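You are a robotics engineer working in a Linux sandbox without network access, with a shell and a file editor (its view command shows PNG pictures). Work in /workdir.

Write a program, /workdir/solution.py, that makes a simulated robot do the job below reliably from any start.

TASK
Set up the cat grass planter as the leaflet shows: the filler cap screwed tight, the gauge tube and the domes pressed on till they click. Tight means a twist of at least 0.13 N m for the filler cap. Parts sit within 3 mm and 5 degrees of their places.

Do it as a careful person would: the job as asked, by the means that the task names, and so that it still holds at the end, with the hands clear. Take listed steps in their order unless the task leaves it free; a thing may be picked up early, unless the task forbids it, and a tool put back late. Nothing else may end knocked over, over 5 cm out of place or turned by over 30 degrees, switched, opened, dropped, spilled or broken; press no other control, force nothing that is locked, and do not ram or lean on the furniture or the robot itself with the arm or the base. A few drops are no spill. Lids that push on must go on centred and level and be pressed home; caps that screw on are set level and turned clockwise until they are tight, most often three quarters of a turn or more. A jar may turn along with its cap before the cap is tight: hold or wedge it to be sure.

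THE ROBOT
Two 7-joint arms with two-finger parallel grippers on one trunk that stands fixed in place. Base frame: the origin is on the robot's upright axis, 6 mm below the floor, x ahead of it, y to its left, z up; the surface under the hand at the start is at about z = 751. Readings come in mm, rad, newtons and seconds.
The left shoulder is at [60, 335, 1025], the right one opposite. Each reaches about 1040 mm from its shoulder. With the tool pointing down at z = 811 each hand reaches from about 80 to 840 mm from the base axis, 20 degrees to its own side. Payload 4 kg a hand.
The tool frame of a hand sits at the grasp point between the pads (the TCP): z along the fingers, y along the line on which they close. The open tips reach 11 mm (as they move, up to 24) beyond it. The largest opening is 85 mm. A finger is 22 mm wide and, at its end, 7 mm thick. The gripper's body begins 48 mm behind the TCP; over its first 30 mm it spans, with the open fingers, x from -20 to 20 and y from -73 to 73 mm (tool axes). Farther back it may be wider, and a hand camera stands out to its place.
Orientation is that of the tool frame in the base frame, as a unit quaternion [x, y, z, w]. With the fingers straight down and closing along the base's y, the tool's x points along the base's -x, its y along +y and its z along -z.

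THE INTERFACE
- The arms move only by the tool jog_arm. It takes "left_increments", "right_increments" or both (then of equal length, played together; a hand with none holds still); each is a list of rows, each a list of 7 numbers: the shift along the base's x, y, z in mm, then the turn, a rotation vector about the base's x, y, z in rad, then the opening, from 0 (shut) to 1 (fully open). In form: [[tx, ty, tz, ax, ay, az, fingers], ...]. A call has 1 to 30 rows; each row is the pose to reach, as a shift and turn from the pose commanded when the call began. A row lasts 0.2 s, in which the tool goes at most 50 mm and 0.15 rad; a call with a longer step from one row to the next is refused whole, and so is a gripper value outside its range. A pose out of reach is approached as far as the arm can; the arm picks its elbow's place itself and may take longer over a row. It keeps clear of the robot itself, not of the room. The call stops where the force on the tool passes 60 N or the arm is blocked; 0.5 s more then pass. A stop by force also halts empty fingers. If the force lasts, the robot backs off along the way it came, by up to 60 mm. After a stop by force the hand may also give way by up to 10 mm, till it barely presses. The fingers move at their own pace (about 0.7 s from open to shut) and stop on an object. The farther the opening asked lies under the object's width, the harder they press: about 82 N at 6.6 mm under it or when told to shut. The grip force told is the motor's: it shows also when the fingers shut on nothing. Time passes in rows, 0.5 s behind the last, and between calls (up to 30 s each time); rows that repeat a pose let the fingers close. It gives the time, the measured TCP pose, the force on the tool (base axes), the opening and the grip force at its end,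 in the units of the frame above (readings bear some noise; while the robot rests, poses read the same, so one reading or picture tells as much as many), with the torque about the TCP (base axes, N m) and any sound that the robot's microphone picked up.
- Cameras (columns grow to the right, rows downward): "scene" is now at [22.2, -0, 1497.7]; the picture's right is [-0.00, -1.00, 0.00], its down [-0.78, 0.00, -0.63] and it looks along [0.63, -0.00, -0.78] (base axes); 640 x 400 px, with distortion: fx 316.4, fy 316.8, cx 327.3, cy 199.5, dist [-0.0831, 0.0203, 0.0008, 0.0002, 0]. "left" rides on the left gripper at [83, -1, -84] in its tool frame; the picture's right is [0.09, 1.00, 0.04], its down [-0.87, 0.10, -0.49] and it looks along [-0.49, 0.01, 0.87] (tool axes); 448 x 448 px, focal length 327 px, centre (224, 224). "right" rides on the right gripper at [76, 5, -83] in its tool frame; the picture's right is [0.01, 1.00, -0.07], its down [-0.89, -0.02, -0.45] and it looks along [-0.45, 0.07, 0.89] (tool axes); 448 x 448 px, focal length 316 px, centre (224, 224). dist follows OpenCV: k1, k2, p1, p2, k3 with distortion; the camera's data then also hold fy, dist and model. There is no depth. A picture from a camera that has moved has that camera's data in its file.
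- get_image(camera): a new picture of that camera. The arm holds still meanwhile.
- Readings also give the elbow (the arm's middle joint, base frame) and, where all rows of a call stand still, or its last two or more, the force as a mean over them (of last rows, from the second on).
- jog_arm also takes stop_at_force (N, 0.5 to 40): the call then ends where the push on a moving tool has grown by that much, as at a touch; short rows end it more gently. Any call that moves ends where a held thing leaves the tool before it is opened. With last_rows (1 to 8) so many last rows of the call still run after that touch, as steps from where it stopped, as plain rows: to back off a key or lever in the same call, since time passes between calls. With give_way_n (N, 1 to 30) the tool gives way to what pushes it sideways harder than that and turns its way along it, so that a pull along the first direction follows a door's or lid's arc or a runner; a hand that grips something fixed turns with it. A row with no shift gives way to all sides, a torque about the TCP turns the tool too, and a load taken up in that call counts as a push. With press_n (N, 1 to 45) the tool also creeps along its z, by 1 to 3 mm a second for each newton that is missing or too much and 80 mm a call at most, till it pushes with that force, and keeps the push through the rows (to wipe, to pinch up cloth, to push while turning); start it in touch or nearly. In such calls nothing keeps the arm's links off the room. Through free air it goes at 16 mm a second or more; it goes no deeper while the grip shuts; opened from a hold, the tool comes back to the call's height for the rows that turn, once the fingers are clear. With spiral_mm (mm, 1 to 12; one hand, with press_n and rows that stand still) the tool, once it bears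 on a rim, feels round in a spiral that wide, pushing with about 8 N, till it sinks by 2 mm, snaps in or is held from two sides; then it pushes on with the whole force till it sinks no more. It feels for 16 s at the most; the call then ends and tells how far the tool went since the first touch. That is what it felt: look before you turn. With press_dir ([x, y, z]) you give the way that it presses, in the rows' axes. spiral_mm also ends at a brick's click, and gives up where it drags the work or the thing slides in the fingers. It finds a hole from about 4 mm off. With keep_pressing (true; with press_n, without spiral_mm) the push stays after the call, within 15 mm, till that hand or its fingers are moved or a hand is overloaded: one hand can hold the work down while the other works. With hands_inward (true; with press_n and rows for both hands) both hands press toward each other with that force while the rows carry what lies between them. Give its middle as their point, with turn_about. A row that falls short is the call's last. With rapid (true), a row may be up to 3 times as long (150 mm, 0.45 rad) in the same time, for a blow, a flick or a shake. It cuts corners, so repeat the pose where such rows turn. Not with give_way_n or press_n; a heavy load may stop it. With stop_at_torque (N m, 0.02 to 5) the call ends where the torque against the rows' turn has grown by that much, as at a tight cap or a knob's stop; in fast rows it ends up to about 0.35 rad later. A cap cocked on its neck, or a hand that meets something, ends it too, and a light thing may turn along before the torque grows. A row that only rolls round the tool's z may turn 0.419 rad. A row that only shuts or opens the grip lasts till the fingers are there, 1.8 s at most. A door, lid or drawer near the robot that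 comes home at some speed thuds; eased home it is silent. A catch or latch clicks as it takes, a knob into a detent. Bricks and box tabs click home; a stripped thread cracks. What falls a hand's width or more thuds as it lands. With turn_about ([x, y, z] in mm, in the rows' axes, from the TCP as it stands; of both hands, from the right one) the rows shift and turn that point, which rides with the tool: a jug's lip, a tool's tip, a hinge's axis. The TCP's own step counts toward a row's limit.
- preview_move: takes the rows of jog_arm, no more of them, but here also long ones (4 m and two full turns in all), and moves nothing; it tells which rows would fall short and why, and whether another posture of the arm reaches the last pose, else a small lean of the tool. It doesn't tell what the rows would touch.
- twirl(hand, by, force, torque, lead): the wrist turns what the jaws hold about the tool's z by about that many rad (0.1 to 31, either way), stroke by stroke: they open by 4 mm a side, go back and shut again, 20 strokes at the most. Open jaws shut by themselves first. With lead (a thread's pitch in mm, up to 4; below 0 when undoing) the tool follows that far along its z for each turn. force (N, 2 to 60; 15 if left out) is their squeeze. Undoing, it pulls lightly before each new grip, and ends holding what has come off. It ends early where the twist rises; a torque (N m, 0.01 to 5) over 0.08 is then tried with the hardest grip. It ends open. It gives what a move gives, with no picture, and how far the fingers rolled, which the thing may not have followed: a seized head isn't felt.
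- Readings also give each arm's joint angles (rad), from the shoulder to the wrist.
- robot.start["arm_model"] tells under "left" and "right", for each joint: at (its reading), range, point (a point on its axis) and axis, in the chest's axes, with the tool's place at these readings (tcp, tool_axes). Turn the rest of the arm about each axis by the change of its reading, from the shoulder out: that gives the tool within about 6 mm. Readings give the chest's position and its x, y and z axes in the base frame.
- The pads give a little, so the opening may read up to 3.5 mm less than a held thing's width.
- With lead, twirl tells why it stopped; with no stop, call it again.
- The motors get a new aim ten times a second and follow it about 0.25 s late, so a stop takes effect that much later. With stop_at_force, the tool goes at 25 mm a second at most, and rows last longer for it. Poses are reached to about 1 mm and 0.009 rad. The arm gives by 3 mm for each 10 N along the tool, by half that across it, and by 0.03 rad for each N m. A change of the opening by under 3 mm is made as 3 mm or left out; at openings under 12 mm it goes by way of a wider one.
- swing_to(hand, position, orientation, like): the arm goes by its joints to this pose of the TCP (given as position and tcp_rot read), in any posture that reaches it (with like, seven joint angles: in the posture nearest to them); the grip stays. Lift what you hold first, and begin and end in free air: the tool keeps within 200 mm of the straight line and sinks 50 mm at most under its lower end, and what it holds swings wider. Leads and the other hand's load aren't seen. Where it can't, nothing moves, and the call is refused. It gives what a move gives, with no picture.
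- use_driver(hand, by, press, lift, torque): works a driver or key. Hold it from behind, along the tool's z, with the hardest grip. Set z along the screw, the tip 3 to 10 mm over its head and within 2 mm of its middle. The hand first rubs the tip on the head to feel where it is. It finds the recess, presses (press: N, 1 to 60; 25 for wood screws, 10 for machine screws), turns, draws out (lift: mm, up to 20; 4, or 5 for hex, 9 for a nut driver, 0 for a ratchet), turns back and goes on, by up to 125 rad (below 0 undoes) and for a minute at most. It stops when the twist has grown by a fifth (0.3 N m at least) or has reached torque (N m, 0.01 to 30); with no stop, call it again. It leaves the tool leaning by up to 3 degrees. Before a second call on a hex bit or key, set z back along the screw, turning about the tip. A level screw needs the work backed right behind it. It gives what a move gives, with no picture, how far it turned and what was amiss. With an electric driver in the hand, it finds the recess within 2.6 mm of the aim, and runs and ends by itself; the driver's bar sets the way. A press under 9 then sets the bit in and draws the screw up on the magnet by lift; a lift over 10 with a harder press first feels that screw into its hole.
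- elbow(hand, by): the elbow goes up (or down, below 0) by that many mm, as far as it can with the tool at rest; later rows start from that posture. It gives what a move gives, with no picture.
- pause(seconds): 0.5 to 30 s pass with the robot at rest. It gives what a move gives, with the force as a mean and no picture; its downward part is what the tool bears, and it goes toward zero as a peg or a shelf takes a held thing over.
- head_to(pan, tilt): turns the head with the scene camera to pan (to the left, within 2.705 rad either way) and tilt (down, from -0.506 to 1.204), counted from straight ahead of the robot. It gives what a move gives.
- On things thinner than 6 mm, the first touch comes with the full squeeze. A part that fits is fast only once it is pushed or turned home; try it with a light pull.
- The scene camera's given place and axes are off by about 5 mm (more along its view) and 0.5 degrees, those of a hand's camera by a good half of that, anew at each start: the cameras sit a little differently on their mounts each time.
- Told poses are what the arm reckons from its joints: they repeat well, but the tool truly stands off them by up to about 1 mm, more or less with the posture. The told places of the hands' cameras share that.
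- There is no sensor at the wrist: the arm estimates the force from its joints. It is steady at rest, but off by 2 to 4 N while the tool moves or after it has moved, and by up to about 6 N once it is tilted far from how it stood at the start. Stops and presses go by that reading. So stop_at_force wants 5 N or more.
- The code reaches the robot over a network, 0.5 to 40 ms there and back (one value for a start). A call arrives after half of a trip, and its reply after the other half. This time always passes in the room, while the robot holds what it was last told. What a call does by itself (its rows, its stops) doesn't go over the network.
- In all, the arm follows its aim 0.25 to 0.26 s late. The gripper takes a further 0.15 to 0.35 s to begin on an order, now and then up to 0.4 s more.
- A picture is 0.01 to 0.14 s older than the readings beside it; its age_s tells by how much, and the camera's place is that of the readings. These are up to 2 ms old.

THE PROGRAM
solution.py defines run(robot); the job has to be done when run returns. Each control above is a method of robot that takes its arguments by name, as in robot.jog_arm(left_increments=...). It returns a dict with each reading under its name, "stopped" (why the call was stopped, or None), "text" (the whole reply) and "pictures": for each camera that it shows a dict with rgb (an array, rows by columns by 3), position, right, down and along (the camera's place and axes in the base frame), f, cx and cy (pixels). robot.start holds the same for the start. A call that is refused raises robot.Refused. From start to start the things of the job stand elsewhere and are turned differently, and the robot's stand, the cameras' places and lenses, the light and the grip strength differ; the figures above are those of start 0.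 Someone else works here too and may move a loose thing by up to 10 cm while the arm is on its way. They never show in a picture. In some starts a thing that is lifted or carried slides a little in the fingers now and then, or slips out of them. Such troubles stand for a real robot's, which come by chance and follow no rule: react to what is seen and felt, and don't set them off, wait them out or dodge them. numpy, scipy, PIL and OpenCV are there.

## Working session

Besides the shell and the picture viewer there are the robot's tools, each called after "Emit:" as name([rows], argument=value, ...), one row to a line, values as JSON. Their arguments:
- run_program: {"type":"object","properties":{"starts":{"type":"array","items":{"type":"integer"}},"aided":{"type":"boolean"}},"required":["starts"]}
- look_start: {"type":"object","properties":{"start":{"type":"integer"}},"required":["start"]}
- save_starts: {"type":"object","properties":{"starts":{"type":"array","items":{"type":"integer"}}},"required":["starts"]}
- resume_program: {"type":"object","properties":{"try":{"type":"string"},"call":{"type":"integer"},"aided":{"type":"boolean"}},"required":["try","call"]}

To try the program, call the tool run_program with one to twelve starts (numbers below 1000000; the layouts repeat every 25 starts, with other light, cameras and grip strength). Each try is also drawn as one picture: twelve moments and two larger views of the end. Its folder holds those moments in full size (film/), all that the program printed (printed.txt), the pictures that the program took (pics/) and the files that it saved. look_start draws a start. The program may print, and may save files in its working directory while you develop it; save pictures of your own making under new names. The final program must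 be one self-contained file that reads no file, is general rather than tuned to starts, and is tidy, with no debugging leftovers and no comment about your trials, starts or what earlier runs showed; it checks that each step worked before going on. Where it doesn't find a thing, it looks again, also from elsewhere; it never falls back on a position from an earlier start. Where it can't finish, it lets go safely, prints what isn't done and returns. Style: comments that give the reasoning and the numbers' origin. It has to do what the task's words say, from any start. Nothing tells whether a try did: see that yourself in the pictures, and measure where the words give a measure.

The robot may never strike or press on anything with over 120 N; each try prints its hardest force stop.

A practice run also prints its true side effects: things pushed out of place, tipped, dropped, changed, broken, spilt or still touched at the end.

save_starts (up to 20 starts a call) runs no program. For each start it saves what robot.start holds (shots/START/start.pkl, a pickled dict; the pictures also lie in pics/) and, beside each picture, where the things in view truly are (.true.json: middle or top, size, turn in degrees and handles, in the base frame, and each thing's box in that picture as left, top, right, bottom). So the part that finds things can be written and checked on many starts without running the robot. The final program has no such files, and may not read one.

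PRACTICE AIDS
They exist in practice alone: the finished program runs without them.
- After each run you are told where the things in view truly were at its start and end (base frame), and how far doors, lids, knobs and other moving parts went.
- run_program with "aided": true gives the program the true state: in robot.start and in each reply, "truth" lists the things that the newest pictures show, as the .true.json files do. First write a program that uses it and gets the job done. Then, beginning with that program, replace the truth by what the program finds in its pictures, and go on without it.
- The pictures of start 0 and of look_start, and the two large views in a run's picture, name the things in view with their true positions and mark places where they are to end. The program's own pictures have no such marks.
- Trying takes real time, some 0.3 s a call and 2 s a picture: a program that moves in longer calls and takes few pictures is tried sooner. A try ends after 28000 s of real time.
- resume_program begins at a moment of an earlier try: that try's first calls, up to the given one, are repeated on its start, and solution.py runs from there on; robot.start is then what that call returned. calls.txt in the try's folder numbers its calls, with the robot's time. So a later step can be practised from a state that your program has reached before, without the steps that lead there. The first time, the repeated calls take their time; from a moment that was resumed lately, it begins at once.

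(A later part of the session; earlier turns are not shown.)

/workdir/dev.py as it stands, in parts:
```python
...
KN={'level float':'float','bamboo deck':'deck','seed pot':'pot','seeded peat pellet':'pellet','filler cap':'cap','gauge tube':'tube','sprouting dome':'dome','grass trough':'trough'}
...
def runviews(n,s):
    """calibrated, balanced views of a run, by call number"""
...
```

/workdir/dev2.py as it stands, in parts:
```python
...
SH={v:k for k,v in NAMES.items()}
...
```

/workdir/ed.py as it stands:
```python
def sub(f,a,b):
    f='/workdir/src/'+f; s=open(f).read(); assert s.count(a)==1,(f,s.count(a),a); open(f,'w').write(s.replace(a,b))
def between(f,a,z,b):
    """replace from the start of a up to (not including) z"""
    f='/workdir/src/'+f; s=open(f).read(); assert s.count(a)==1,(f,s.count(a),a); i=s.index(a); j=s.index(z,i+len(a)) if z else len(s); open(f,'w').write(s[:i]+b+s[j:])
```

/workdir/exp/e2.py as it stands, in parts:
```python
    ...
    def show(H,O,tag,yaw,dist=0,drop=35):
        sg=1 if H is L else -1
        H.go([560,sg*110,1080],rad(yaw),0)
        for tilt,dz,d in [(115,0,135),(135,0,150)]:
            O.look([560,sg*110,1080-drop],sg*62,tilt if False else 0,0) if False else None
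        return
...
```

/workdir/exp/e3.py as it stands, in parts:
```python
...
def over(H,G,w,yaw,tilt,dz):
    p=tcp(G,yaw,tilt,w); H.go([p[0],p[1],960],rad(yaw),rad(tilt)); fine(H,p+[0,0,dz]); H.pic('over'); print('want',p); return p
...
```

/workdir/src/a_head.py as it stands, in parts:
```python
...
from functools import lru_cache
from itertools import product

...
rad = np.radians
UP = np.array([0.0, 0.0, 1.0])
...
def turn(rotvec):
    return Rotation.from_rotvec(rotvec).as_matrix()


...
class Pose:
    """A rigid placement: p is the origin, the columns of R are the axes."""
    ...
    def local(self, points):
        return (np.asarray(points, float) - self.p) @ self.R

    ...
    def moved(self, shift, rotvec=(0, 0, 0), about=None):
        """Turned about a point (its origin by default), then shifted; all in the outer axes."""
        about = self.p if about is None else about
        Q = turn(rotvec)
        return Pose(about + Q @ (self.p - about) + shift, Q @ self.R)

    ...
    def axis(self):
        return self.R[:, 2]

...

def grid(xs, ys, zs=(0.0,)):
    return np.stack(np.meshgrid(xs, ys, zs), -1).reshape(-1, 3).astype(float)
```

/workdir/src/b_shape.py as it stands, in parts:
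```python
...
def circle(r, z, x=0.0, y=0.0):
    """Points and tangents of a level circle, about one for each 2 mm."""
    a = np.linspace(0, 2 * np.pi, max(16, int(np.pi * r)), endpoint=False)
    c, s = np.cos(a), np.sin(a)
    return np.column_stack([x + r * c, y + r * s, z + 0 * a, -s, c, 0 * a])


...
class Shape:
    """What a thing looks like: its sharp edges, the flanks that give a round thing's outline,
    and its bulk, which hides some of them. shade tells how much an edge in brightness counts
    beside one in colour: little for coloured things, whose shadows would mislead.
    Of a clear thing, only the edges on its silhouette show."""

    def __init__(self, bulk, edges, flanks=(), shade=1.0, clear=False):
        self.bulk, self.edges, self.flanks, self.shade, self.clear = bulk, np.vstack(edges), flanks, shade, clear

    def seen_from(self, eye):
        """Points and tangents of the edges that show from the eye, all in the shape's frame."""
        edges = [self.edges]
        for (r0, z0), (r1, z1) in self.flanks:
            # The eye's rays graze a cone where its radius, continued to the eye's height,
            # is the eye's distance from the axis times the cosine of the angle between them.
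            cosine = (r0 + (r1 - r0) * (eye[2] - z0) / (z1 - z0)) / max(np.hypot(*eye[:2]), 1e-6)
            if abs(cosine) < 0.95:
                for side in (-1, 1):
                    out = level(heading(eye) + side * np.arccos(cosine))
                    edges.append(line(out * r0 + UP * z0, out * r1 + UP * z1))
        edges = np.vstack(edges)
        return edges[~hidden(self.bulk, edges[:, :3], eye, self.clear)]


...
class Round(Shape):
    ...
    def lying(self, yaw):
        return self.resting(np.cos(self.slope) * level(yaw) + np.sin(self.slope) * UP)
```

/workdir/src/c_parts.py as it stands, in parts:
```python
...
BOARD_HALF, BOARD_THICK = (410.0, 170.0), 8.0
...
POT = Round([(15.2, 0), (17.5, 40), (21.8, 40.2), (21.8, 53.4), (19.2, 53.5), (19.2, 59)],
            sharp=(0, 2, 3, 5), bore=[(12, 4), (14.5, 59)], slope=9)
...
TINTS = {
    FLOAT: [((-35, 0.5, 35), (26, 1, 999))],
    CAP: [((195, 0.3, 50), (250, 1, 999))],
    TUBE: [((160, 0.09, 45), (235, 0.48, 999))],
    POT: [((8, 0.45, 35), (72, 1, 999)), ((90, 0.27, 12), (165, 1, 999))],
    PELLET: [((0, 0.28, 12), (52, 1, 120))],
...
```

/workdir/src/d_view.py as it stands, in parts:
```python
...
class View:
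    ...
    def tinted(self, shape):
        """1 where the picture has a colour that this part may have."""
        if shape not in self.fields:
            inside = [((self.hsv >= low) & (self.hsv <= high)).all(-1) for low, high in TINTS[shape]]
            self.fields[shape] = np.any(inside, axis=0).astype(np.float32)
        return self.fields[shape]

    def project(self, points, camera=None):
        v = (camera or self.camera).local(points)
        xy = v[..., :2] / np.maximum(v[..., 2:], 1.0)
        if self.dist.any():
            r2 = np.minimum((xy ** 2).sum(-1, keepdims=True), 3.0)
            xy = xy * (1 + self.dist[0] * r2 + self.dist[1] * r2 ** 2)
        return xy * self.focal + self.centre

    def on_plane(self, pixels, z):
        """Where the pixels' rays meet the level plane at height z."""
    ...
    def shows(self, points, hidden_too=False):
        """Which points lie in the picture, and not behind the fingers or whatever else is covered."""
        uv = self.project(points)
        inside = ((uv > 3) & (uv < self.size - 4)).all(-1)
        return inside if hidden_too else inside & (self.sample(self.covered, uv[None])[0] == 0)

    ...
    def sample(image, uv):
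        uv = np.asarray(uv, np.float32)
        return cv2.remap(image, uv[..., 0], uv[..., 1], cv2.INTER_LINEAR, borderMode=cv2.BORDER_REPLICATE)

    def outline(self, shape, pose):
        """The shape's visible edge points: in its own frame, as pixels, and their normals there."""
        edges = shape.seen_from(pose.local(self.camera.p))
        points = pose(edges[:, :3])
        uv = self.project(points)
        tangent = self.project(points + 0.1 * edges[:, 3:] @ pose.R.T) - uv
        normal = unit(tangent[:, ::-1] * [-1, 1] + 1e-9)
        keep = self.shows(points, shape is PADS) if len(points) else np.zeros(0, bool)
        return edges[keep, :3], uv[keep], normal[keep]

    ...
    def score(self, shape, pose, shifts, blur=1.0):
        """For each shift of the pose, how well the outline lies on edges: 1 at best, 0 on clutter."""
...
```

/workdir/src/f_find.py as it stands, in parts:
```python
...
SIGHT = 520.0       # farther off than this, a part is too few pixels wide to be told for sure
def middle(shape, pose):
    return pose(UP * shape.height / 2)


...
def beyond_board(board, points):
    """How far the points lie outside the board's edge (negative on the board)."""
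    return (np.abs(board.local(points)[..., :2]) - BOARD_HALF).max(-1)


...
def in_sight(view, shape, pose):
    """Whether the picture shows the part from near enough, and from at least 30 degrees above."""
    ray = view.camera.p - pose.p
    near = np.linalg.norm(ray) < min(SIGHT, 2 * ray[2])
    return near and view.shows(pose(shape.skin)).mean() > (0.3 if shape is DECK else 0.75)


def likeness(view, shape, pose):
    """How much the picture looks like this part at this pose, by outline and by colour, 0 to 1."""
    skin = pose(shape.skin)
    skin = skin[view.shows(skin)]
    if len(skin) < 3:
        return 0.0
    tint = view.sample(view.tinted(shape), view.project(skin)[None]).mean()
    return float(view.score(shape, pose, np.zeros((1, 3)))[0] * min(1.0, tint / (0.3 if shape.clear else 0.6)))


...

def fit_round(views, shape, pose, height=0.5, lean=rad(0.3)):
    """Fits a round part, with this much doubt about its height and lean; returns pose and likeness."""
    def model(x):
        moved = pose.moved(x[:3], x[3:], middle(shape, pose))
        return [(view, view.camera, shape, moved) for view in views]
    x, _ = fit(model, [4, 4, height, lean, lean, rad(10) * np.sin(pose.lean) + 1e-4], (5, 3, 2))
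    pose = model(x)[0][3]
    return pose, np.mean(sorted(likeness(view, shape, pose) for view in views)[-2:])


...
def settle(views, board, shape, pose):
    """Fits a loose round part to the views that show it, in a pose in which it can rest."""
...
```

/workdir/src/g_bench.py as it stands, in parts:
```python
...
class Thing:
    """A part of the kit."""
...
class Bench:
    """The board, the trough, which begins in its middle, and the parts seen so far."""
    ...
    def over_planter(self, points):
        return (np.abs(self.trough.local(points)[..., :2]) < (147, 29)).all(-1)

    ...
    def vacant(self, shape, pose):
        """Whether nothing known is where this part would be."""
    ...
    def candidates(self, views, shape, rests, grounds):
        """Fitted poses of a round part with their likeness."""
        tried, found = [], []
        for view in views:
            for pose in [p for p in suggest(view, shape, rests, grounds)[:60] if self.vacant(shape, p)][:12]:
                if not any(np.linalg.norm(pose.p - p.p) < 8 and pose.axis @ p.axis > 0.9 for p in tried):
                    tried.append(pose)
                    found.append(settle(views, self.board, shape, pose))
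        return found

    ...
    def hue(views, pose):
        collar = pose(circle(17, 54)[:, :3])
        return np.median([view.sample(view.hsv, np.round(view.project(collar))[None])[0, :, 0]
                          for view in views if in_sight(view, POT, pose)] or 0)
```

```bash
cd /workdir && cat > t31.py <<'E'
from dev2 import *
import copy,sys
SIL=copy.copy(POT); SIL.clear=True; TINTS[SIL]=TINTS[POT]
for n,s,calls in (30,291,range(143,162)),(27,270,range(214,230)),(27,278,range(195,241)):
  V,T,C=runviews(n,s); del C
  B=Bench(T); z=T.p[2]
  grounds = [(z, lambda P: (beyond_board(T, P) < 4) & ~B.over_planter(P)),(z - BOARD_THICK, lambda P: np.abs(beyond_board(T, P) - 200) < 200)]
  for c in calls:
    if c not in V: continue
    v=V[c]; B.things=[]; ly=[]
    for t in v.truth:
        sh=SH.get(KN.get(t['name']))
        if sh is not None and t['tilt']<10: B.things.append(Thing(sh,Pose(np.array(t['centre'])-UP*t['size'][2]/2,turn(UP*rad(t['yaw'])))))
        elif sh is POT: ly.append(t['centre'])
    f=B.candidates([v],POT,[POT.lying(y) for y in rad(np.arange(0,360,20))],grounds)
    f=[x for x in sorted(f,key=lambda x:-x[1]) if B.vacant(POT,x[0])][:4]
    def tint(p):
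        sk=p(POT.skin); sk=sk[v.shows(sk)]; return v.sample(v.tinted(POT),v.project(sk)[None]).mean() if len(sk) else 0
    print(s,c,len(ly) and in_sight(v,POT,POT.lying(0).moved([*ly[0][:2],z])),[f"{'T' if ly and np.linalg.norm(middle(POT,p)-ly[0])<4 else 'f'} {q:.2f} {v.score(SIL,p,np.zeros((1,3)))[0]:.2f} t{tint(p):.2f}" for p,q in f])
  del V
E
python3 t31.py
```

```text
291 143 True ['T 0.60 0.76 t1.00', 'f 0.38 0.26 t0.65', 'f 0.38 0.43 t0.50', 'f 0.37 0.43 t0.48']
291 145 True ['T 0.61 0.78 t0.99', 'f 0.56 0.54 t0.63', 'f 0.38 0.43 t0.44', 'f 0.36 0.42 t0.51']
291 147 True ['f 0.43 0.42 t0.51', 'f 0.42 0.38 t0.54', 'f 0.09 0.18 t1.00', 'f 0.00 0.00 t0.00']
291 149 True ['T 0.58 0.80 t0.94', 'f 0.46 0.42 t0.51', 'f 0.41 0.34 t0.61', 'f 0.38 0.36 t0.65']
291 151 False ['f 0.31 0.28 t0.81', 'f 0.00 -0.06 t1.00', 'f 0.00 0.23 t1.00', 'f 0.00 0.11 t1.00']
291 153 True ['f 0.00 0.69 t0.89', 'f 0.00 0.53 t0.99', 'f 0.00 0.65 t0.94', 'f 0.00 0.68 t0.88']
291 155 True ['T 0.53 0.74 t1.00', 'f 0.42 0.36 t0.62', 'f 0.40 0.40 t0.55', 'f 0.36 0.31 t0.67']
291 157 False ['f 0.29 0.25 t0.99', 'f 0.18 0.15 t1.00', 'f 0.00 0.86 t0.98', 'f 0.00 0.33 t0.83']
291 159 True ['f 0.57 0.60 t0.53', 'T 0.47 0.65 t1.00', 'T 0.39 0.59 t1.00', 'f 0.31 0.22 t0.57']
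291 161 True ['T 0.69 0.75 t1.00', 'f 0.38 0.40 t0.60', 'f 0.00 0.44 t0.77']
270 214 False []
270 217 True ['f 0.00 0.68 t1.00', 'f 0.00 0.89 t1.00', 'f 0.00 0.78 t1.00', 'f 0.00 0.00 t0.00']
270 219 True ['f 0.40 0.46 t0.95', 'f 0.38 0.42 t0.49', 'f 0.34 0.38 t0.44', 'f 0.00 0.27 t0.77']
270 221 True ['f 0.00 -0.22 t0.86', 'f 0.00 0.44 t0.59', 'f 0.00 0.49 t0.71', 'f 0.00 0.41 t0.44']
270 223 True ['T 0.57 0.73 t1.00', 'f 0.42 0.40 t0.57', 'f 0.38 0.38 t0.45', 'f 0.32 0.32 t0.78']
270 225 True ['T 0.62 0.84 t0.97', 'f 0.08 0.09 t1.00', 'f 0.00 0.57 t1.00', 'f 0.00 0.44 t1.00']
270 227 True ['T 0.64 0.82 t0.96', 'f 0.34 0.18 t0.95', 'f 0.00 0.13 t1.00', 'f 0.00 0.33 t0.83']
270 229 True ['f 0.00 0.00 t0.00', 'f 0.00 -0.07 t1.00', 'f 0.00 0.00 t0.00', 'f 0.00 0.00 t0.00']
278 195 False ['T 0.00 0.73 t0.97', 'f 0.00 0.33 t0.52', 'f 0.00 0.40 t0.84', 'f 0.00 0.38 t0.80']
278 198 True ['T 0.63 0.77 t1.00', 'f 0.50 0.38 t0.64', 'f 0.49 0.38 t0.60', 'f 0.36 0.43 t0.48']
278 200 True ['T 0.66 0.82 t1.00', 'T 0.63 0.78 t1.00', 'f 0.37 0.35 t0.56', 'f 0.00 0.32 t0.99']
278 202 True ['T 0.61 0.90 t1.00', 'T 0.59 0.87 t1.00', 'f 0.44 0.46 t0.55', 'f 0.40 0.41 t0.50']
278 204 True ['T 0.67 0.77 t1.00', 'T 0.65 0.74 t1.00', 'f 0.56 0.63 t0.67', 'f 0.49 0.56 t0.66']
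278 207 True ['T 0.64 0.63 t1.00', 'f 0.00 0.64 t0.00', 'f 0.00 0.00 t0.00', 'f 0.00 0.42 t1.00']
278 214 True ['T 0.58 0.75 t1.00', 'f 0.00 0.63 t0.79', 'f 0.00 0.00 t0.00', 'f 0.00 0.37 t0.81']
278 216 True ['T 0.55 0.75 t1.00', 'f 0.50 0.47 t0.55', 'f 0.47 0.46 t0.53', 'f 0.46 0.42 t0.53']
278 218 True ['f 0.45 0.44 t0.53', 'f 0.00 0.00 t0.00', 'f 0.00 0.00 t0.00', 'f 0.00 0.00 t0.00']
278 220 True ['T 0.68 0.89 t1.00', 'f 0.65 0.64 t0.62', 'f 0.53 0.54 t0.55', 'f 0.51 0.50 t0.52']
278 222 True ['f 0.57 0.57 t0.62', 'T 0.55 0.79 t1.00', 'f 0.51 0.53 t0.51', 'f 0.48 0.49 t0.59']
278 224 True ['T 0.58 0.82 t1.00', 'f 0.32 0.38 t0.45', 'f 0.21 0.50 t0.31', 'f 0.00 0.77 t0.96']
278 226 True ['T 0.61 0.74 t1.00', 'f 0.00 0.00 t0.00', 'f 0.00 0.16 t0.00', 'f 0.00 0.67 t0.75']
278 229 True ['T 0.75 0.87 t1.00', 'f 0.00 0.92 t0.80', 'f 0.00 0.92 t1.00', 'f 0.00 0.72 t0.80']
278 233 True ['f 0.48 0.39 t0.68', 'f 0.46 0.37 t0.76', 'f 0.45 0.52 t1.00', 'f 0.00 0.77 t1.00']
278 238 True ['T 0.62 0.87 t1.00', 'f 0.54 0.54 t0.56', 'f 0.39 0.35 t0.50', 'f 0.37 0.39 t1.00']
278 240 True ['T 0.55 0.75 t1.00', 'f 0.54 0.43 t0.60', 'f 0.54 0.54 t0.72', 'f 0.45 0.39 t0.55']
```

```bash
cd /workdir && python3 - <<'E'
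from ed import *
sub('b_shape.py','''    Of a clear thing, only the edges on its silhouette show."""''','''    Of a clear thing, and of a round one on its side, only the edges on the silhouette show well."""''')
sub('b_shape.py','def seen_from(self, eye):','def seen_from(self, eye, lying):')
sub('b_shape.py','eye, self.clear)]','eye, self.clear or lying and self.flanks)]')
sub('d_view.py','shape.seen_from(pose.local(self.camera.p))','shape.seen_from(pose.local(self.camera.p), on_side(pose))')
sub('a_head.py','''def grid(xs''','''def on_side(pose):
    return abs(pose.axis[2]) < 0.5


def grid(xs''')
sub('a_head.py','import product','import islice, product')
between('f_find.py','def likeness(','def fit_round(','''def tint_factor(shape, pose, share):
    """What is left of an outline's score if only this share of the part has its colour. A clear part
    lets others through and a standing one has its shade, but one on its side shows it all over."""
    return np.minimum(1.0, share / (0.3 if shape.clear else 0.9 if on_side(pose) else 0.6))


def likeness(view, shape, pose):
    """How much the picture looks like this part at this pose, by outline and by colour, 0 to 1."""
    skin = pose(shape.skin)
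    skin = skin[view.shows(skin)]
    if len(skin) < 3:
        return 0.0
    share = view.sample(view.tinted(shape), view.project(skin)[None]).mean()
    return float(view.score(shape, pose, np.zeros((1, 3)))[0] * tint_factor(shape, pose, share))


def suggest(view, shape, rests, grounds):
    """Poses, likeliest first, at which the picture may show the part in one of these rest poses.
    Each ground is a height and a test for the points that it lies under."""
    tinted = view.tinted(shape) * (view.covered == 0)
    pixels = 2 * np.argwhere(cv2.blur(tinted, (15, 15))[::2, ::2] > 0.15)[:, ::-1]
    tile = pixels // 64 @ [1, 100]
    found = []
    for rest, (z, under) in product(rests, grounds):
        up = middle(shape, rest)[2]
        spots = view.on_plane(pixels, z + up) - UP * up
        possible = under(spots) & (np.linalg.norm(spots - view.camera.p, axis=1) < min(SIGHT, 2 * (view.camera.p[2] - z)))
        for t in np.unique(tile[possible]):
            near = spots[possible & (tile == t)]
            skin = view.project(rest(shape.skin) + near[:, None])
            share = (view.sample(tinted, skin) * ((skin > 0) & (skin < view.size)).all(-1)).mean(1)
            near, share = near[share > 0.45], share[share > 0.45]
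            if len(near):
                centre = near.mean(0)
                score = view.score(shape, rest.moved(centre), near - centre) * tint_factor(shape, rest, share)
                found.append((score.max(), rest.moved(near[score.argmax()])))
    return [pose for score, pose in sorted(found, key=lambda f: -f[0]) if score > 0.4]


''')
sub('g_bench.py','''            for pose in [p for p in suggest(view, shape, rests, grounds)[:60] if self.vacant(shape, p)][:12]:
''','''            poses = (p for p in suggest(view, shape, rests, grounds) if in_sight(view, shape, p) and self.vacant(shape, p))
            for pose in islice(poses, 12):
''')
E
sed -i 's/ {v.score(SIL,p,np.zeros((1,3)))\[0\]:.2f}//' t31.py; python3 t31.py
```

```text
291 143 True ['T 0.76 t1.00', 'T 0.70 t1.00', 'f 0.48 t0.99', 'f 0.42 t0.95']
291 145 True ['T 0.78 t0.99', 'T 0.78 t1.00', 'T 0.46 t0.90', 'f 0.45 t0.86']
291 147 True ['T 0.60 t1.00', 'f 0.51 t1.00', 'T 0.36 t0.90', 'f 0.34 t0.96']
291 149 True ['T 0.82 t0.96', 'T 0.80 t0.94', 'f 0.59 t0.86', 'f 0.57 t0.90']
291 151 False ['f 0.40 t0.97', 'f 0.34 t0.93', 'f 0.31 t1.00', 'f 0.25 t0.95']
291 153 True ['T 0.80 t1.00', 'T 0.79 t1.00', 'f 0.35 t0.86', 'f 0.33 t0.96']
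291 155 True ['T 0.75 t1.00', 'f 0.37 t0.84', 'f 0.30 t1.00', 'f 0.30 t0.86']
291 157 False ['f 0.43 t1.00', 'f 0.34 t1.00', 'f 0.30 t1.00', 'f 0.26 t1.00']
291 159 True ['T 0.64 t1.00', 'T 0.59 t1.00', 'T 0.37 t0.93']
291 161 True []
270 214 False []
270 217 True ['T 0.72 t0.95', 'T 0.72 t0.94', 'f 0.44 t1.00']
270 219 True ['f 0.45 t0.94', 'f 0.38 t1.00']
270 221 True ['T 0.60 t0.94', 'f 0.20 t0.96']
270 223 True ['T 0.73 t1.00', 'T 0.70 t1.00', 'f 0.34 t1.00', 'f 0.32 t1.00']
270 225 True ['T 0.84 t0.97', 'T 0.83 t0.96', 'f 0.45 t0.99', 'f 0.09 t1.00']
270 227 True ['T 0.82 t0.96', 'T 0.76 t0.94', 'f 0.32 t1.00', 'f 0.23 t0.80']
270 229 True ['T 0.71 t0.91', 'f 0.40 t1.00']
278 195 False []
278 198 True ['T 0.77 t1.00', 'T 0.77 t1.00']
278 200 True ['T 0.84 t1.00', 'T 0.73 t1.00', 'f 0.42 t0.90', 'f 0.39 t0.89']
278 202 True ['T 0.90 t1.00', 'T 0.87 t1.00', 'f 0.31 t1.00']
278 204 True ['T 0.79 t1.00', 'T 0.77 t1.00']
278 207 True ['T 0.83 t1.00', 'f 0.18 t0.88']
278 214 True ['T 0.78 t1.00', 'f 0.37 t1.00', 'f 0.36 t0.96', 'f 0.34 t1.00']
278 216 True ['T 0.75 t1.00', 'T 0.41 t0.88', 'f 0.38 t0.92', 'f 0.32 t0.84']
278 218 True ['T 0.60 t1.00', 'f 0.46 t0.90', 'f 0.44 t1.00', 'f 0.32 t0.86']
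278 220 True ['T 0.89 t1.00', 'T 0.68 t0.92', 'f 0.58 t1.00', 'f 0.48 t1.00']
278 222 True ['T 0.79 t1.00', 'f 0.32 t1.00', 'f 0.28 t0.82']
278 224 True ['T 0.83 t1.00', 'T 0.62 t0.97']
278 226 True ['T 0.75 t1.00']
278 229 True ['T 0.87 t1.00']
278 233 True ['f 0.52 t1.00']
278 238 True ['T 0.86 t1.00', 'f 0.39 t1.00']
278 240 True ['T 0.75 t1.00', 'f 0.43 t0.72', 'f 0.36 t0.80']
```

```bash
cd /workdir && cat > t32.py <<'E'
from dev2 import *
import sys
def hue2(views,pose):
    C=[]
    for view in views:
        skin=pose(np.vstack([POT.skin,circle(17,57)[:,:3]])); uv=np.round(view.project(skin[view.shows(skin)]))[None]
        C.append(view.sample(view.hsv,uv)[view.sample(view.tinted(POT),uv)>0])
    C=np.vstack(C); return np.median(C[C[:,2]>=np.median(C[:,2]),0])
for n,s in [(30,291),(27,270),(27,278),(30,280),(30,282),(30,284),(30,285),(30,286),(30,287),(30,288),(27,269),(27,271),(27,273),(27,274),(26,262),(26,263)]:
  V,T,C=runviews(n,s); del C; H={}
  for c,v in V.items():
    if v.cam=='scene' or c>240: continue
    for t in v.truth:
        if t['name']!='seed pot' or t['centre'][2]>T.p[2]+35: continue
        if t['tilt']<5: p=Pose(np.array(t['centre'])-UP*29.5)
        else:
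            p=max((settle([v],T,POT,POT.lying(y).moved([*t['centre'][:2],T.p[2]])) for y in rad(np.arange(0,360,20))),key=lambda f:f[1])[0]
        if in_sight(v,POT,p) and likeness(v,POT,p)>.6: H.setdefault((t['centre'][0]//20,t['centre'][1]//20,t['tilt']>5),[]).append((Bench.hue([v],p),hue2([v],p)))
  print(s,' | '.join(('L' if k[2] else '')+f"{np.min(h,0)[0]:.0f}-{np.max(h,0)[0]:.0f} ({np.min(h,0)[1]:.0f}-{np.max(h,0)[1]:.0f})" for k,h in sorted(H.items(),key=lambda x:np.median(x[1]))))
  del V
E
python3 t32.py
```

```text
291 22-27 (22-26) | 43-50 (46-50) | L44-50 (48-51) | 106-118 (111-118)
270 20-23 (21-23) | 42-46 (41-47) | L109-113 (110-114) | 111-114 (109-114)
278 17-22 (19-24) | L45-45 (46-46) | L42-46 (44-46) | L43-46 (45-47) | 44-47 (46-49) | 104-111 (103-111)
280 16-23 (17-23) | 42-47 (43-47) | 104-112 (109-112)
282 30-35 (32-35) | 52-57 (51-58) | 124-127 (125-127)
284 17-22 (17-23) | 41-47 (40-48) | 110-114 (110-113)
285 29-36 (32-36) | 54-58 (52-59) | 126-129 (128-129)
286 27-38 (28-36) | 46-55 (51-59) | 120-126 (122-125)
287 21-27 (23-28) | 44-51 (48-52) | 107-116 (115-116)
288 26-32 (28-32) | 51-54 (51-55) | 121-124 (124-126)
269 30-33 (31-33) | 48-56 (54-57) | 118-129 (125-130)
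271 29-32 (30-33) | 50-55 (51-55) | 125-128 (126-128)
273 26-31 (28-33) | 45-52 (48-55) | 113-122 (117-123)
274 14-30 (24-31) | 54-71 (40-71) | 103-108 (107-110)
262 24-32 (26-33) | 44-53 (48-56) | 112-119 (117-118)
263 15-24 (15-24) | 40-48 (41-49) | 110-115 (108-115)
```

```bash
cd /workdir && ls && wc -l src/*.py && cat build.sh && cat devtail.py && cat ed.py
```

```text
__pycache__
an.py
bak
build.sh
cal.pkl
capang.py
dev.py
dev2.py
devtail.py
ed.py
exp
hd.py
hist.py
holds.py
holds2.py
ins.py
jl.py
mont.py
moved.py
pics
rot.py
runs
shots
slides.py
solution.py
src
start0
t1.py
t10.py
t11.py
t12.py
t13.py
t14.py
t15.py
t16.py
t17.py
t18.py
t19.py
t2.py
t20.py
t21.py
t22.py
t23.py
t24.py
t25.py
t26.py
t27.py
t3.py
t30.py
t31.py
t32.py
t4.py
t5.py
t6.py
t7.py
t8.py
t9.py
tl.py
tr.py
vu.py
   84 src/a_head.py
  111 src/b_shape.py
   77 src/c_parts.py
  151 src/d_view.py
  167 src/e_hand.py
  188 src/f_find.py
  328 src/g_bench.py
  265 src/h_plan.py
  449 src/i_job.py
 1820 total
#!/bin/bash
cd /workdir; cat src/*.py $1 devtail.py > solution.py; python3 -m py_compile solution.py && wc -l solution.py


import pickle, traceback, time
np.set_printoptions(suppress=True, precision=2, linewidth=200)
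class Recorder:
    def __init__(s, robot):
        s.robot, s.start, s.Refused = robot, robot.start, robot.Refused
        s.f = open('rec.pkl', 'wb'); pickle.dump(('start', {}, dict(robot.start)), s.f); s.n = 0
    def __getattr__(s, name):
        def call(**k):
            try:
                r = getattr(s.robot, name)(**k)
            except s.Refused as e:
                pickle.dump((name, k, str(e)), s.f); s.f.flush(); s.n += 1; raise
            pickle.dump((name, k, dict(r)), s.f); s.f.flush(); s.n += 1
            return r
        return call
_run = run
def run(robot):
    global log
    rec = Recorder(robot); f = open('log.txt', 'w')
    def log(*a): print(f'[{rec.n}]', *a, file=f, flush=True)
    _run(rec)
def sub(f,a,b):
    f='/workdir/src/'+f; s=open(f).read(); assert s.count(a)==1,(f,s.count(a),a); open(f,'w').write(s.replace(a,b))
def between(f,a,z,b):
    """replace from the start of a up to (not including) z"""
    f='/workdir/src/'+f; s=open(f).read(); assert s.count(a)==1,(f,s.count(a),a); i=s.index(a); j=s.index(z,i+len(a)) if z else len(s); open(f,'w').write(s[:i]+b+s[j:])
```

```bash
cd /workdir && cat src/a_head.py src/b_shape.py src/c_parts.py
```

```text
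from collections import namedtuple
from functools import lru_cache
from itertools import islice, product

import cv2
import numpy as np
from scipy.spatial.transform import Rotation

rad = np.radians
UP = np.array([0.0, 0.0, 1.0])


def log(*a): print(' ', *a, file=LOGF, flush=True)  # DEV
import sys; LOGF = sys.stdout  # DEV
class Trouble(Exception):
    """A step went wrong in a way that a fresh look and a new attempt may mend."""


def unit(v):
    return np.asarray(v, float) / np.linalg.norm(v, axis=-1, keepdims=True)


def turn(rotvec):
    return Rotation.from_rotvec(rotvec).as_matrix()


def wrap(angle):
    return (angle + np.pi) % (2 * np.pi) - np.pi


def heading(v):
    return np.arctan2(v[1], v[0])


def level(angle):
    return np.array([np.cos(angle), np.sin(angle), 0.0])


class Pose:
    """A rigid placement: p is the origin, the columns of R are the axes."""

    def __init__(self, p, R=np.eye(3)):
        self.p, self.R = np.array(p, float), np.array(R, float)

    @staticmethod
    def along(p, axis):
        """The pose at p whose z points along the axis."""
        z = unit(axis)
        x = unit(np.cross([0, 1, 0] if abs(z[1]) < 0.9 else [1, 0, 0], z))
        return Pose(p, np.column_stack([x, np.cross(z, x), z]))

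    def __call__(self, points):
        return np.asarray(points, float) @ self.R.T + self.p

    def __mul__(self, other):
        return Pose(self(other.p), self.R @ other.R)

    def local(self, points):
        return (np.asarray(points, float) - self.p) @ self.R

    def inverse(self):
        return Pose(-self.p @ self.R, self.R.T)

    def moved(self, shift, rotvec=(0, 0, 0), about=None):
        """Turned about a point (its origin by default), then shifted; all in the outer axes."""
        about = self.p if about is None else about
        Q = turn(rotvec)
        return Pose(about + Q @ (self.p - about) + shift, Q @ self.R)

    @property
    def axis(self):
        return self.R[:, 2]

    @property
    def lean(self):
        return np.arccos(np.clip(self.R[2, 2], -1, 1))


def on_side(pose):
    return abs(pose.axis[2]) < 0.5


def grid(xs, ys, zs=(0.0,)):
    return np.stack(np.meshgrid(xs, ys, zs), -1).reshape(-1, 3).astype(float)


# ---------------------------------------------------------------- shapes

def circle(r, z, x=0.0, y=0.0):
    """Points and tangents of a level circle, about one for each 2 mm."""
    a = np.linspace(0, 2 * np.pi, max(16, int(np.pi * r)), endpoint=False)
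    c, s = np.cos(a), np.sin(a)
    return np.column_stack([x + r * c, y + r * s, z + 0 * a, -s, c, 0 * a])


def line(a, b, step=2.5):
    """Points and tangents of a straight edge, short of its corners."""
    a, b = np.array(a, float), np.array(b, float)
    n = max(1, int(np.linalg.norm(b - a) / step))
    t = (np.arange(n)[:, None] + 0.5) / n
    return np.hstack([a + t * (b - a), np.tile(unit(b - a), (n, 1))])


def rectangle(hx, hy, z):
    """A level rectangle; its long sides are sampled more thinly so that the ends count too."""
    return np.vstack([line((-hx + 3, s * hy, z), (hx - 3, s * hy, z), 5) for s in (-1, 1)] +
                     [line((s * hx, -hy + 3, z), (s * hx, hy - 3, z), 2) for s in (-1, 1)])


def box(low, high):
    """Signed distance, roughly, to a box (negative inside)."""
    middle, half = np.add(low, high) / 2, np.subtract(high, low) / 2

    def distance(P):
        d = np.abs(P - middle) - half
        return np.linalg.norm(np.maximum(d, 0), axis=-1) + np.minimum(d.max(-1), 0)
    return distance


def lathe(profile, x=0.0, y=0.0):
    """Signed distance, roughly, to an upright solid of revolution given as (r, z) from its foot up."""
    r, z = np.array(profile, float).T

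    def distance(P):
        out = np.hypot(P[..., 0] - x, P[..., 1] - y) - np.interp(P[..., 2], z, r)
        over = np.maximum(z[0] - P[..., 2], P[..., 2] - z[-1])
        return np.hypot(np.maximum(out, 0), np.maximum(over, 0)) + np.minimum(np.maximum(out, over), 0)
    return distance


def hollow(solid, *cuts):
    return lambda P: np.max([solid(P)] + [-cut(P) for cut in cuts], axis=0)


def union(*solids):
    return lambda P: np.min([solid(P) for solid in solids], axis=0)


class Shape:
    """What a thing looks like: its sharp edges, the flanks that give a round thing's outline,
    and its bulk, which hides some of them. shade tells how much an edge in brightness counts
    beside one in colour: little for coloured things, whose shadows would mislead.
    Of a clear thing, and of a round one on its side, only the edges on the silhouette show well."""

    def __init__(self, bulk, edges, flanks=(), shade=1.0, clear=False):
        self.bulk, self.edges, self.flanks, self.shade, self.clear = bulk, np.vstack(edges), flanks, shade, clear

    def seen_from(self, eye, lying):
        """Points and tangents of the edges that show from the eye, all in the shape's frame."""
        edges = [self.edges]
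        for (r0, z0), (r1, z1) in self.flanks:
            # The eye's rays graze a cone where its radius, continued to the eye's height,
            # is the eye's distance from the axis times the cosine of the angle between them.
            cosine = (r0 + (r1 - r0) * (eye[2] - z0) / (z1 - z0)) / max(np.hypot(*eye[:2]), 1e-6)
            if abs(cosine) < 0.95:
                for side in (-1, 1):
                    out = level(heading(eye) + side * np.arccos(cosine))
                    edges.append(line(out * r0 + UP * z0, out * r1 + UP * z1))
        edges = np.vstack(edges)
        return edges[~hidden(self.bulk, edges[:, :3], eye, self.clear or lying and self.flanks)]


def hidden(bulk, points, eye, behind_too=False):
    """Which points have the bulk between them and the eye, or else, if asked, behind them."""
    steps = np.concatenate([np.arange(-12 if behind_too else 1, 12, 1.0), np.arange(12, 100, 2.0)])
    rays = points[:, None] + steps[:, None] * unit(eye - points)[:, None]
    return (bulk(rays) < -0.25).any(1)


class Round(Shape):
    """A round part from its (r, z) profile. sharp lists the corners that show as edges, bore is the
    profile of a hollow that opens on top, and slope the rise of its axis when it lies on its side.
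    skin holds points at which its colour shows, hull points all over its outside."""

    def __init__(self, profile, sharp, bore=(), slope=0.0, shade=0.25, clear=False):
        self.profile, self.slope = np.array(profile, float), rad(slope)
        self.radius, self.height = self.profile.max(0)
        edges = [circle(*profile[i]) for i in sharp] + [circle(*corner) for corner in bore]
        self.solid = lathe(profile)
        bulk = hollow(self.solid, lathe([*bore, (bore[-1][0], 999)])) if bore else self.solid
        super().__init__(bulk, edges, [(a, b) for a, b in zip(profile, profile[1:]) if b[1] - a[1] > 4], shade, clear)
        self.skin = np.vstack([circle(self.radius_at(z) - 2.5, z)[::5, :3] for z in np.linspace(3, self.height - 2, 5)])
        self.hull = np.vstack([circle(self.radius_at(z), z)[::4, :3] for z in [*self.profile[:, 1], *np.arange(12, self.height, 15)]])

    def radius_at(self, z):
        return np.interp(z, *self.profile.T[::-1])

    def resting(self, axis):
        """Its pose with this axis, with its middle over the origin and its lowest point at z = 0."""
        r, z = self.profile.T
        foot = np.max(r * np.hypot(*axis[:2]) - z * axis[2])
        return Pose.along([*(-axis[:2] * self.height / 2), foot], axis)

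    def lying(self, yaw):
        return self.resting(np.cos(self.slope) * level(yaw) + np.sin(self.slope) * UP)


# Sizes in mm, measured on the planter's parts in calibrated pictures. Each frame has its origin
# at the middle of the underside and z up. In the trough and the deck, x runs toward the gauge.
HOLES, FILLER, GAUGE = (-62.0, 0.0, 62.0), -117.0, 114.0
BOARD_HALF, BOARD_THICK = (410.0, 170.0), 8.0

BOARD = Shape(box((-410, -170, -BOARD_THICK), (410, 170, 0)), [rectangle(*BOARD_HALF, 0)[::4]])
TROUGH = Shape(
    union(box((-155, -50, 0), (155, 50, 5)),
          hollow(box((-145, -27, 0), (145, 27, 61)), box((-141, -23, 8), (141, 23, 99))),
          hollow(lathe([(15, 0), (15, 29)], GAUGE), lathe([(10.7, 8), (10.7, 99)], GAUGE))),
    [rectangle(145, 27, 61), rectangle(141, 23, 61), rectangle(155, 50, 5)[::2],
     circle(15, 29, GAUGE), circle(10.7, 29, GAUGE)])
RING_PLACES = [(210, -50), (280, -50), (350, -50), (210, -125)]     # low rings that are fixed to the board
RINGS = union(*[lathe([(18, 0), (18, 12)], x, y) for x, y in RING_PLACES])
DECK = Shape(
    union(hollow(box((-145, -27, 6), (145, 27, 18.4)), *[lathe([(18.5, -9), (18.5, 30)], x) for x in HOLES]),
          lathe([(11.5, 18), (11.5, 29.5)], FILLER), lathe([(10, 18), (10, 27)], GAUGE)),
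    [rectangle(145, 27, 18.4), circle(11.5, 29.5, FILLER), circle(7.5, 29.5, FILLER),
     circle(10, 27, GAUGE), circle(7, 27, GAUGE)] + [circle(18.5, 18.4, x) for x in HOLES], shade=0.7)
DECK.radius, DECK.height = 148.0, 30.0
DECK.skin = grid(np.linspace(-135, 135, 10), (-22, 22), (15,))
DECK.hull = np.vstack([grid(np.linspace(-145, 145, 21), (-27, 0, 27), (3, 18.4)), grid((FILLER, GAUGE), (-10, 10), (0, 29.5))])
FLOAT = Round([(9.7, 0), (10, 18.3), (6, 20), (6, 77.5), (4, 80)], sharp=(0, 1, 3), slope=-3)
CAP = Round([(15.3, 0), (15.7, 17), (14, 18)], sharp=(0, 1))
TUBE = Round([(12.8, 0), (12.8, 35), (11, 37)], sharp=(0, 1, 2), clear=True)
TUBE.skin *= (0.5, 0.5, 1)      # its walls mirror the room; its own tint shows in the middle
POT = Round([(15.2, 0), (17.5, 40), (21.8, 40.2), (21.8, 53.4), (19.2, 53.5), (19.2, 59)],
            sharp=(0, 2, 3, 5), bore=[(12, 4), (14.5, 59)], slope=9)
PELLET = Round([(11, 0), (14, 63.5), (12, 65.5)], sharp=(0, 1), slope=2.7, shade=0.5)
DOME = Round([(21.6, 0), (21.4, 29), (20.3, 31), (8, 35)], sharp=(0, 2))
# In the hand's shade a dome shows by its silhouette alone.
HELD_DOME = Round([(22, 0), (21.7, 29), (20.5, 31.2), (8, 35)], sharp=(0, 1, 2, 3), clear=True)

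NAMES = {DECK: "deck", FLOAT: "float", CAP: "cap", TUBE: "tube", POT: "pot", PELLET: "pellet", DOME: "dome"}  # DEV

# Hue (degrees), saturation and value, lowest and highest, where the board's grey is 100. The
# ranges are wide, as the colours vary; they only tell where it is worth looking for an outline.
TINTS = {
    FLOAT: [((-35, 0.5, 35), (26, 1, 999))],
    CAP: [((195, 0.3, 50), (250, 1, 999))],
    TUBE: [((160, 0.09, 45), (235, 0.48, 999))],
    POT: [((8, 0.45, 35), (72, 1, 999)), ((90, 0.27, 12), (165, 1, 999))],
    PELLET: [((0, 0.28, 12), (52, 1, 120))],
    DOME: [((55, 0.06, 50), (175, 0.42, 999))],
}


def tip_reach(gap):
    """How far the finger tips stand beyond the TCP: they swing on 57 mm links, 11 mm when open."""
    return np.sqrt(57.15 ** 2 - (gap / 2 - 5) ** 2) - 32.1


def finger_blocks(gap):
    """Corners, in the tool frame, of convex blocks that together cover both fingers."""
    g, tip = gap / 2, tip_reach(gap)
    # Each block is a side view as (y, z) corners and a half width in x.
    blocks = [([(g, tip), (g + 7.5, tip), (g + 14.5, tip - 7), (g + 14.5, tip - 40), (g, tip - 38)], 11),
              ([(g + 3, tip - 36), (g + 17, tip - 30), (g + 31, tip - 52), (g + 26, tip - 62), (g + 3, tip - 50)], 14),
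              ([(g + 2, tip - 42), (g + 14, tip - 42), (20, -80), (5, -80)], 19.5),
              ([(g + 14, tip - 56), (g + 31, tip - 52), (73, -75), (45, -85)], 14)]
    return [np.array([(x, side * y, z) for y, z in outline for x in (-half, half)])
            for side in (-1, 1) for outline, half in blocks]


def open_pads():
    """The edges that the hand's own camera sees on its wide open fingers, in the tool frame:
    tip and far side of each rubber pad, and the lit flank behind its 1.5 mm of rubber."""
    g, tip, edges = 42.6, tip_reach(85.2), []
    for s in -1, 1:
        edges += [line((-7, s * g, tip), (7, s * g, tip), 2), line((11, s * g, tip - 2.5), (11, s * (g + 6), tip - 2.5), 1)]
        edges += [line((x, s * y, tip - 6), (x, s * y, tip - 34), 4) for x, y in ((-11, g), (11, g + 1.5), (11, g + 6.8))]
    return Shape(box((0, 0, 0), (0, 0, 0)), edges)


PADS = open_pads()
```

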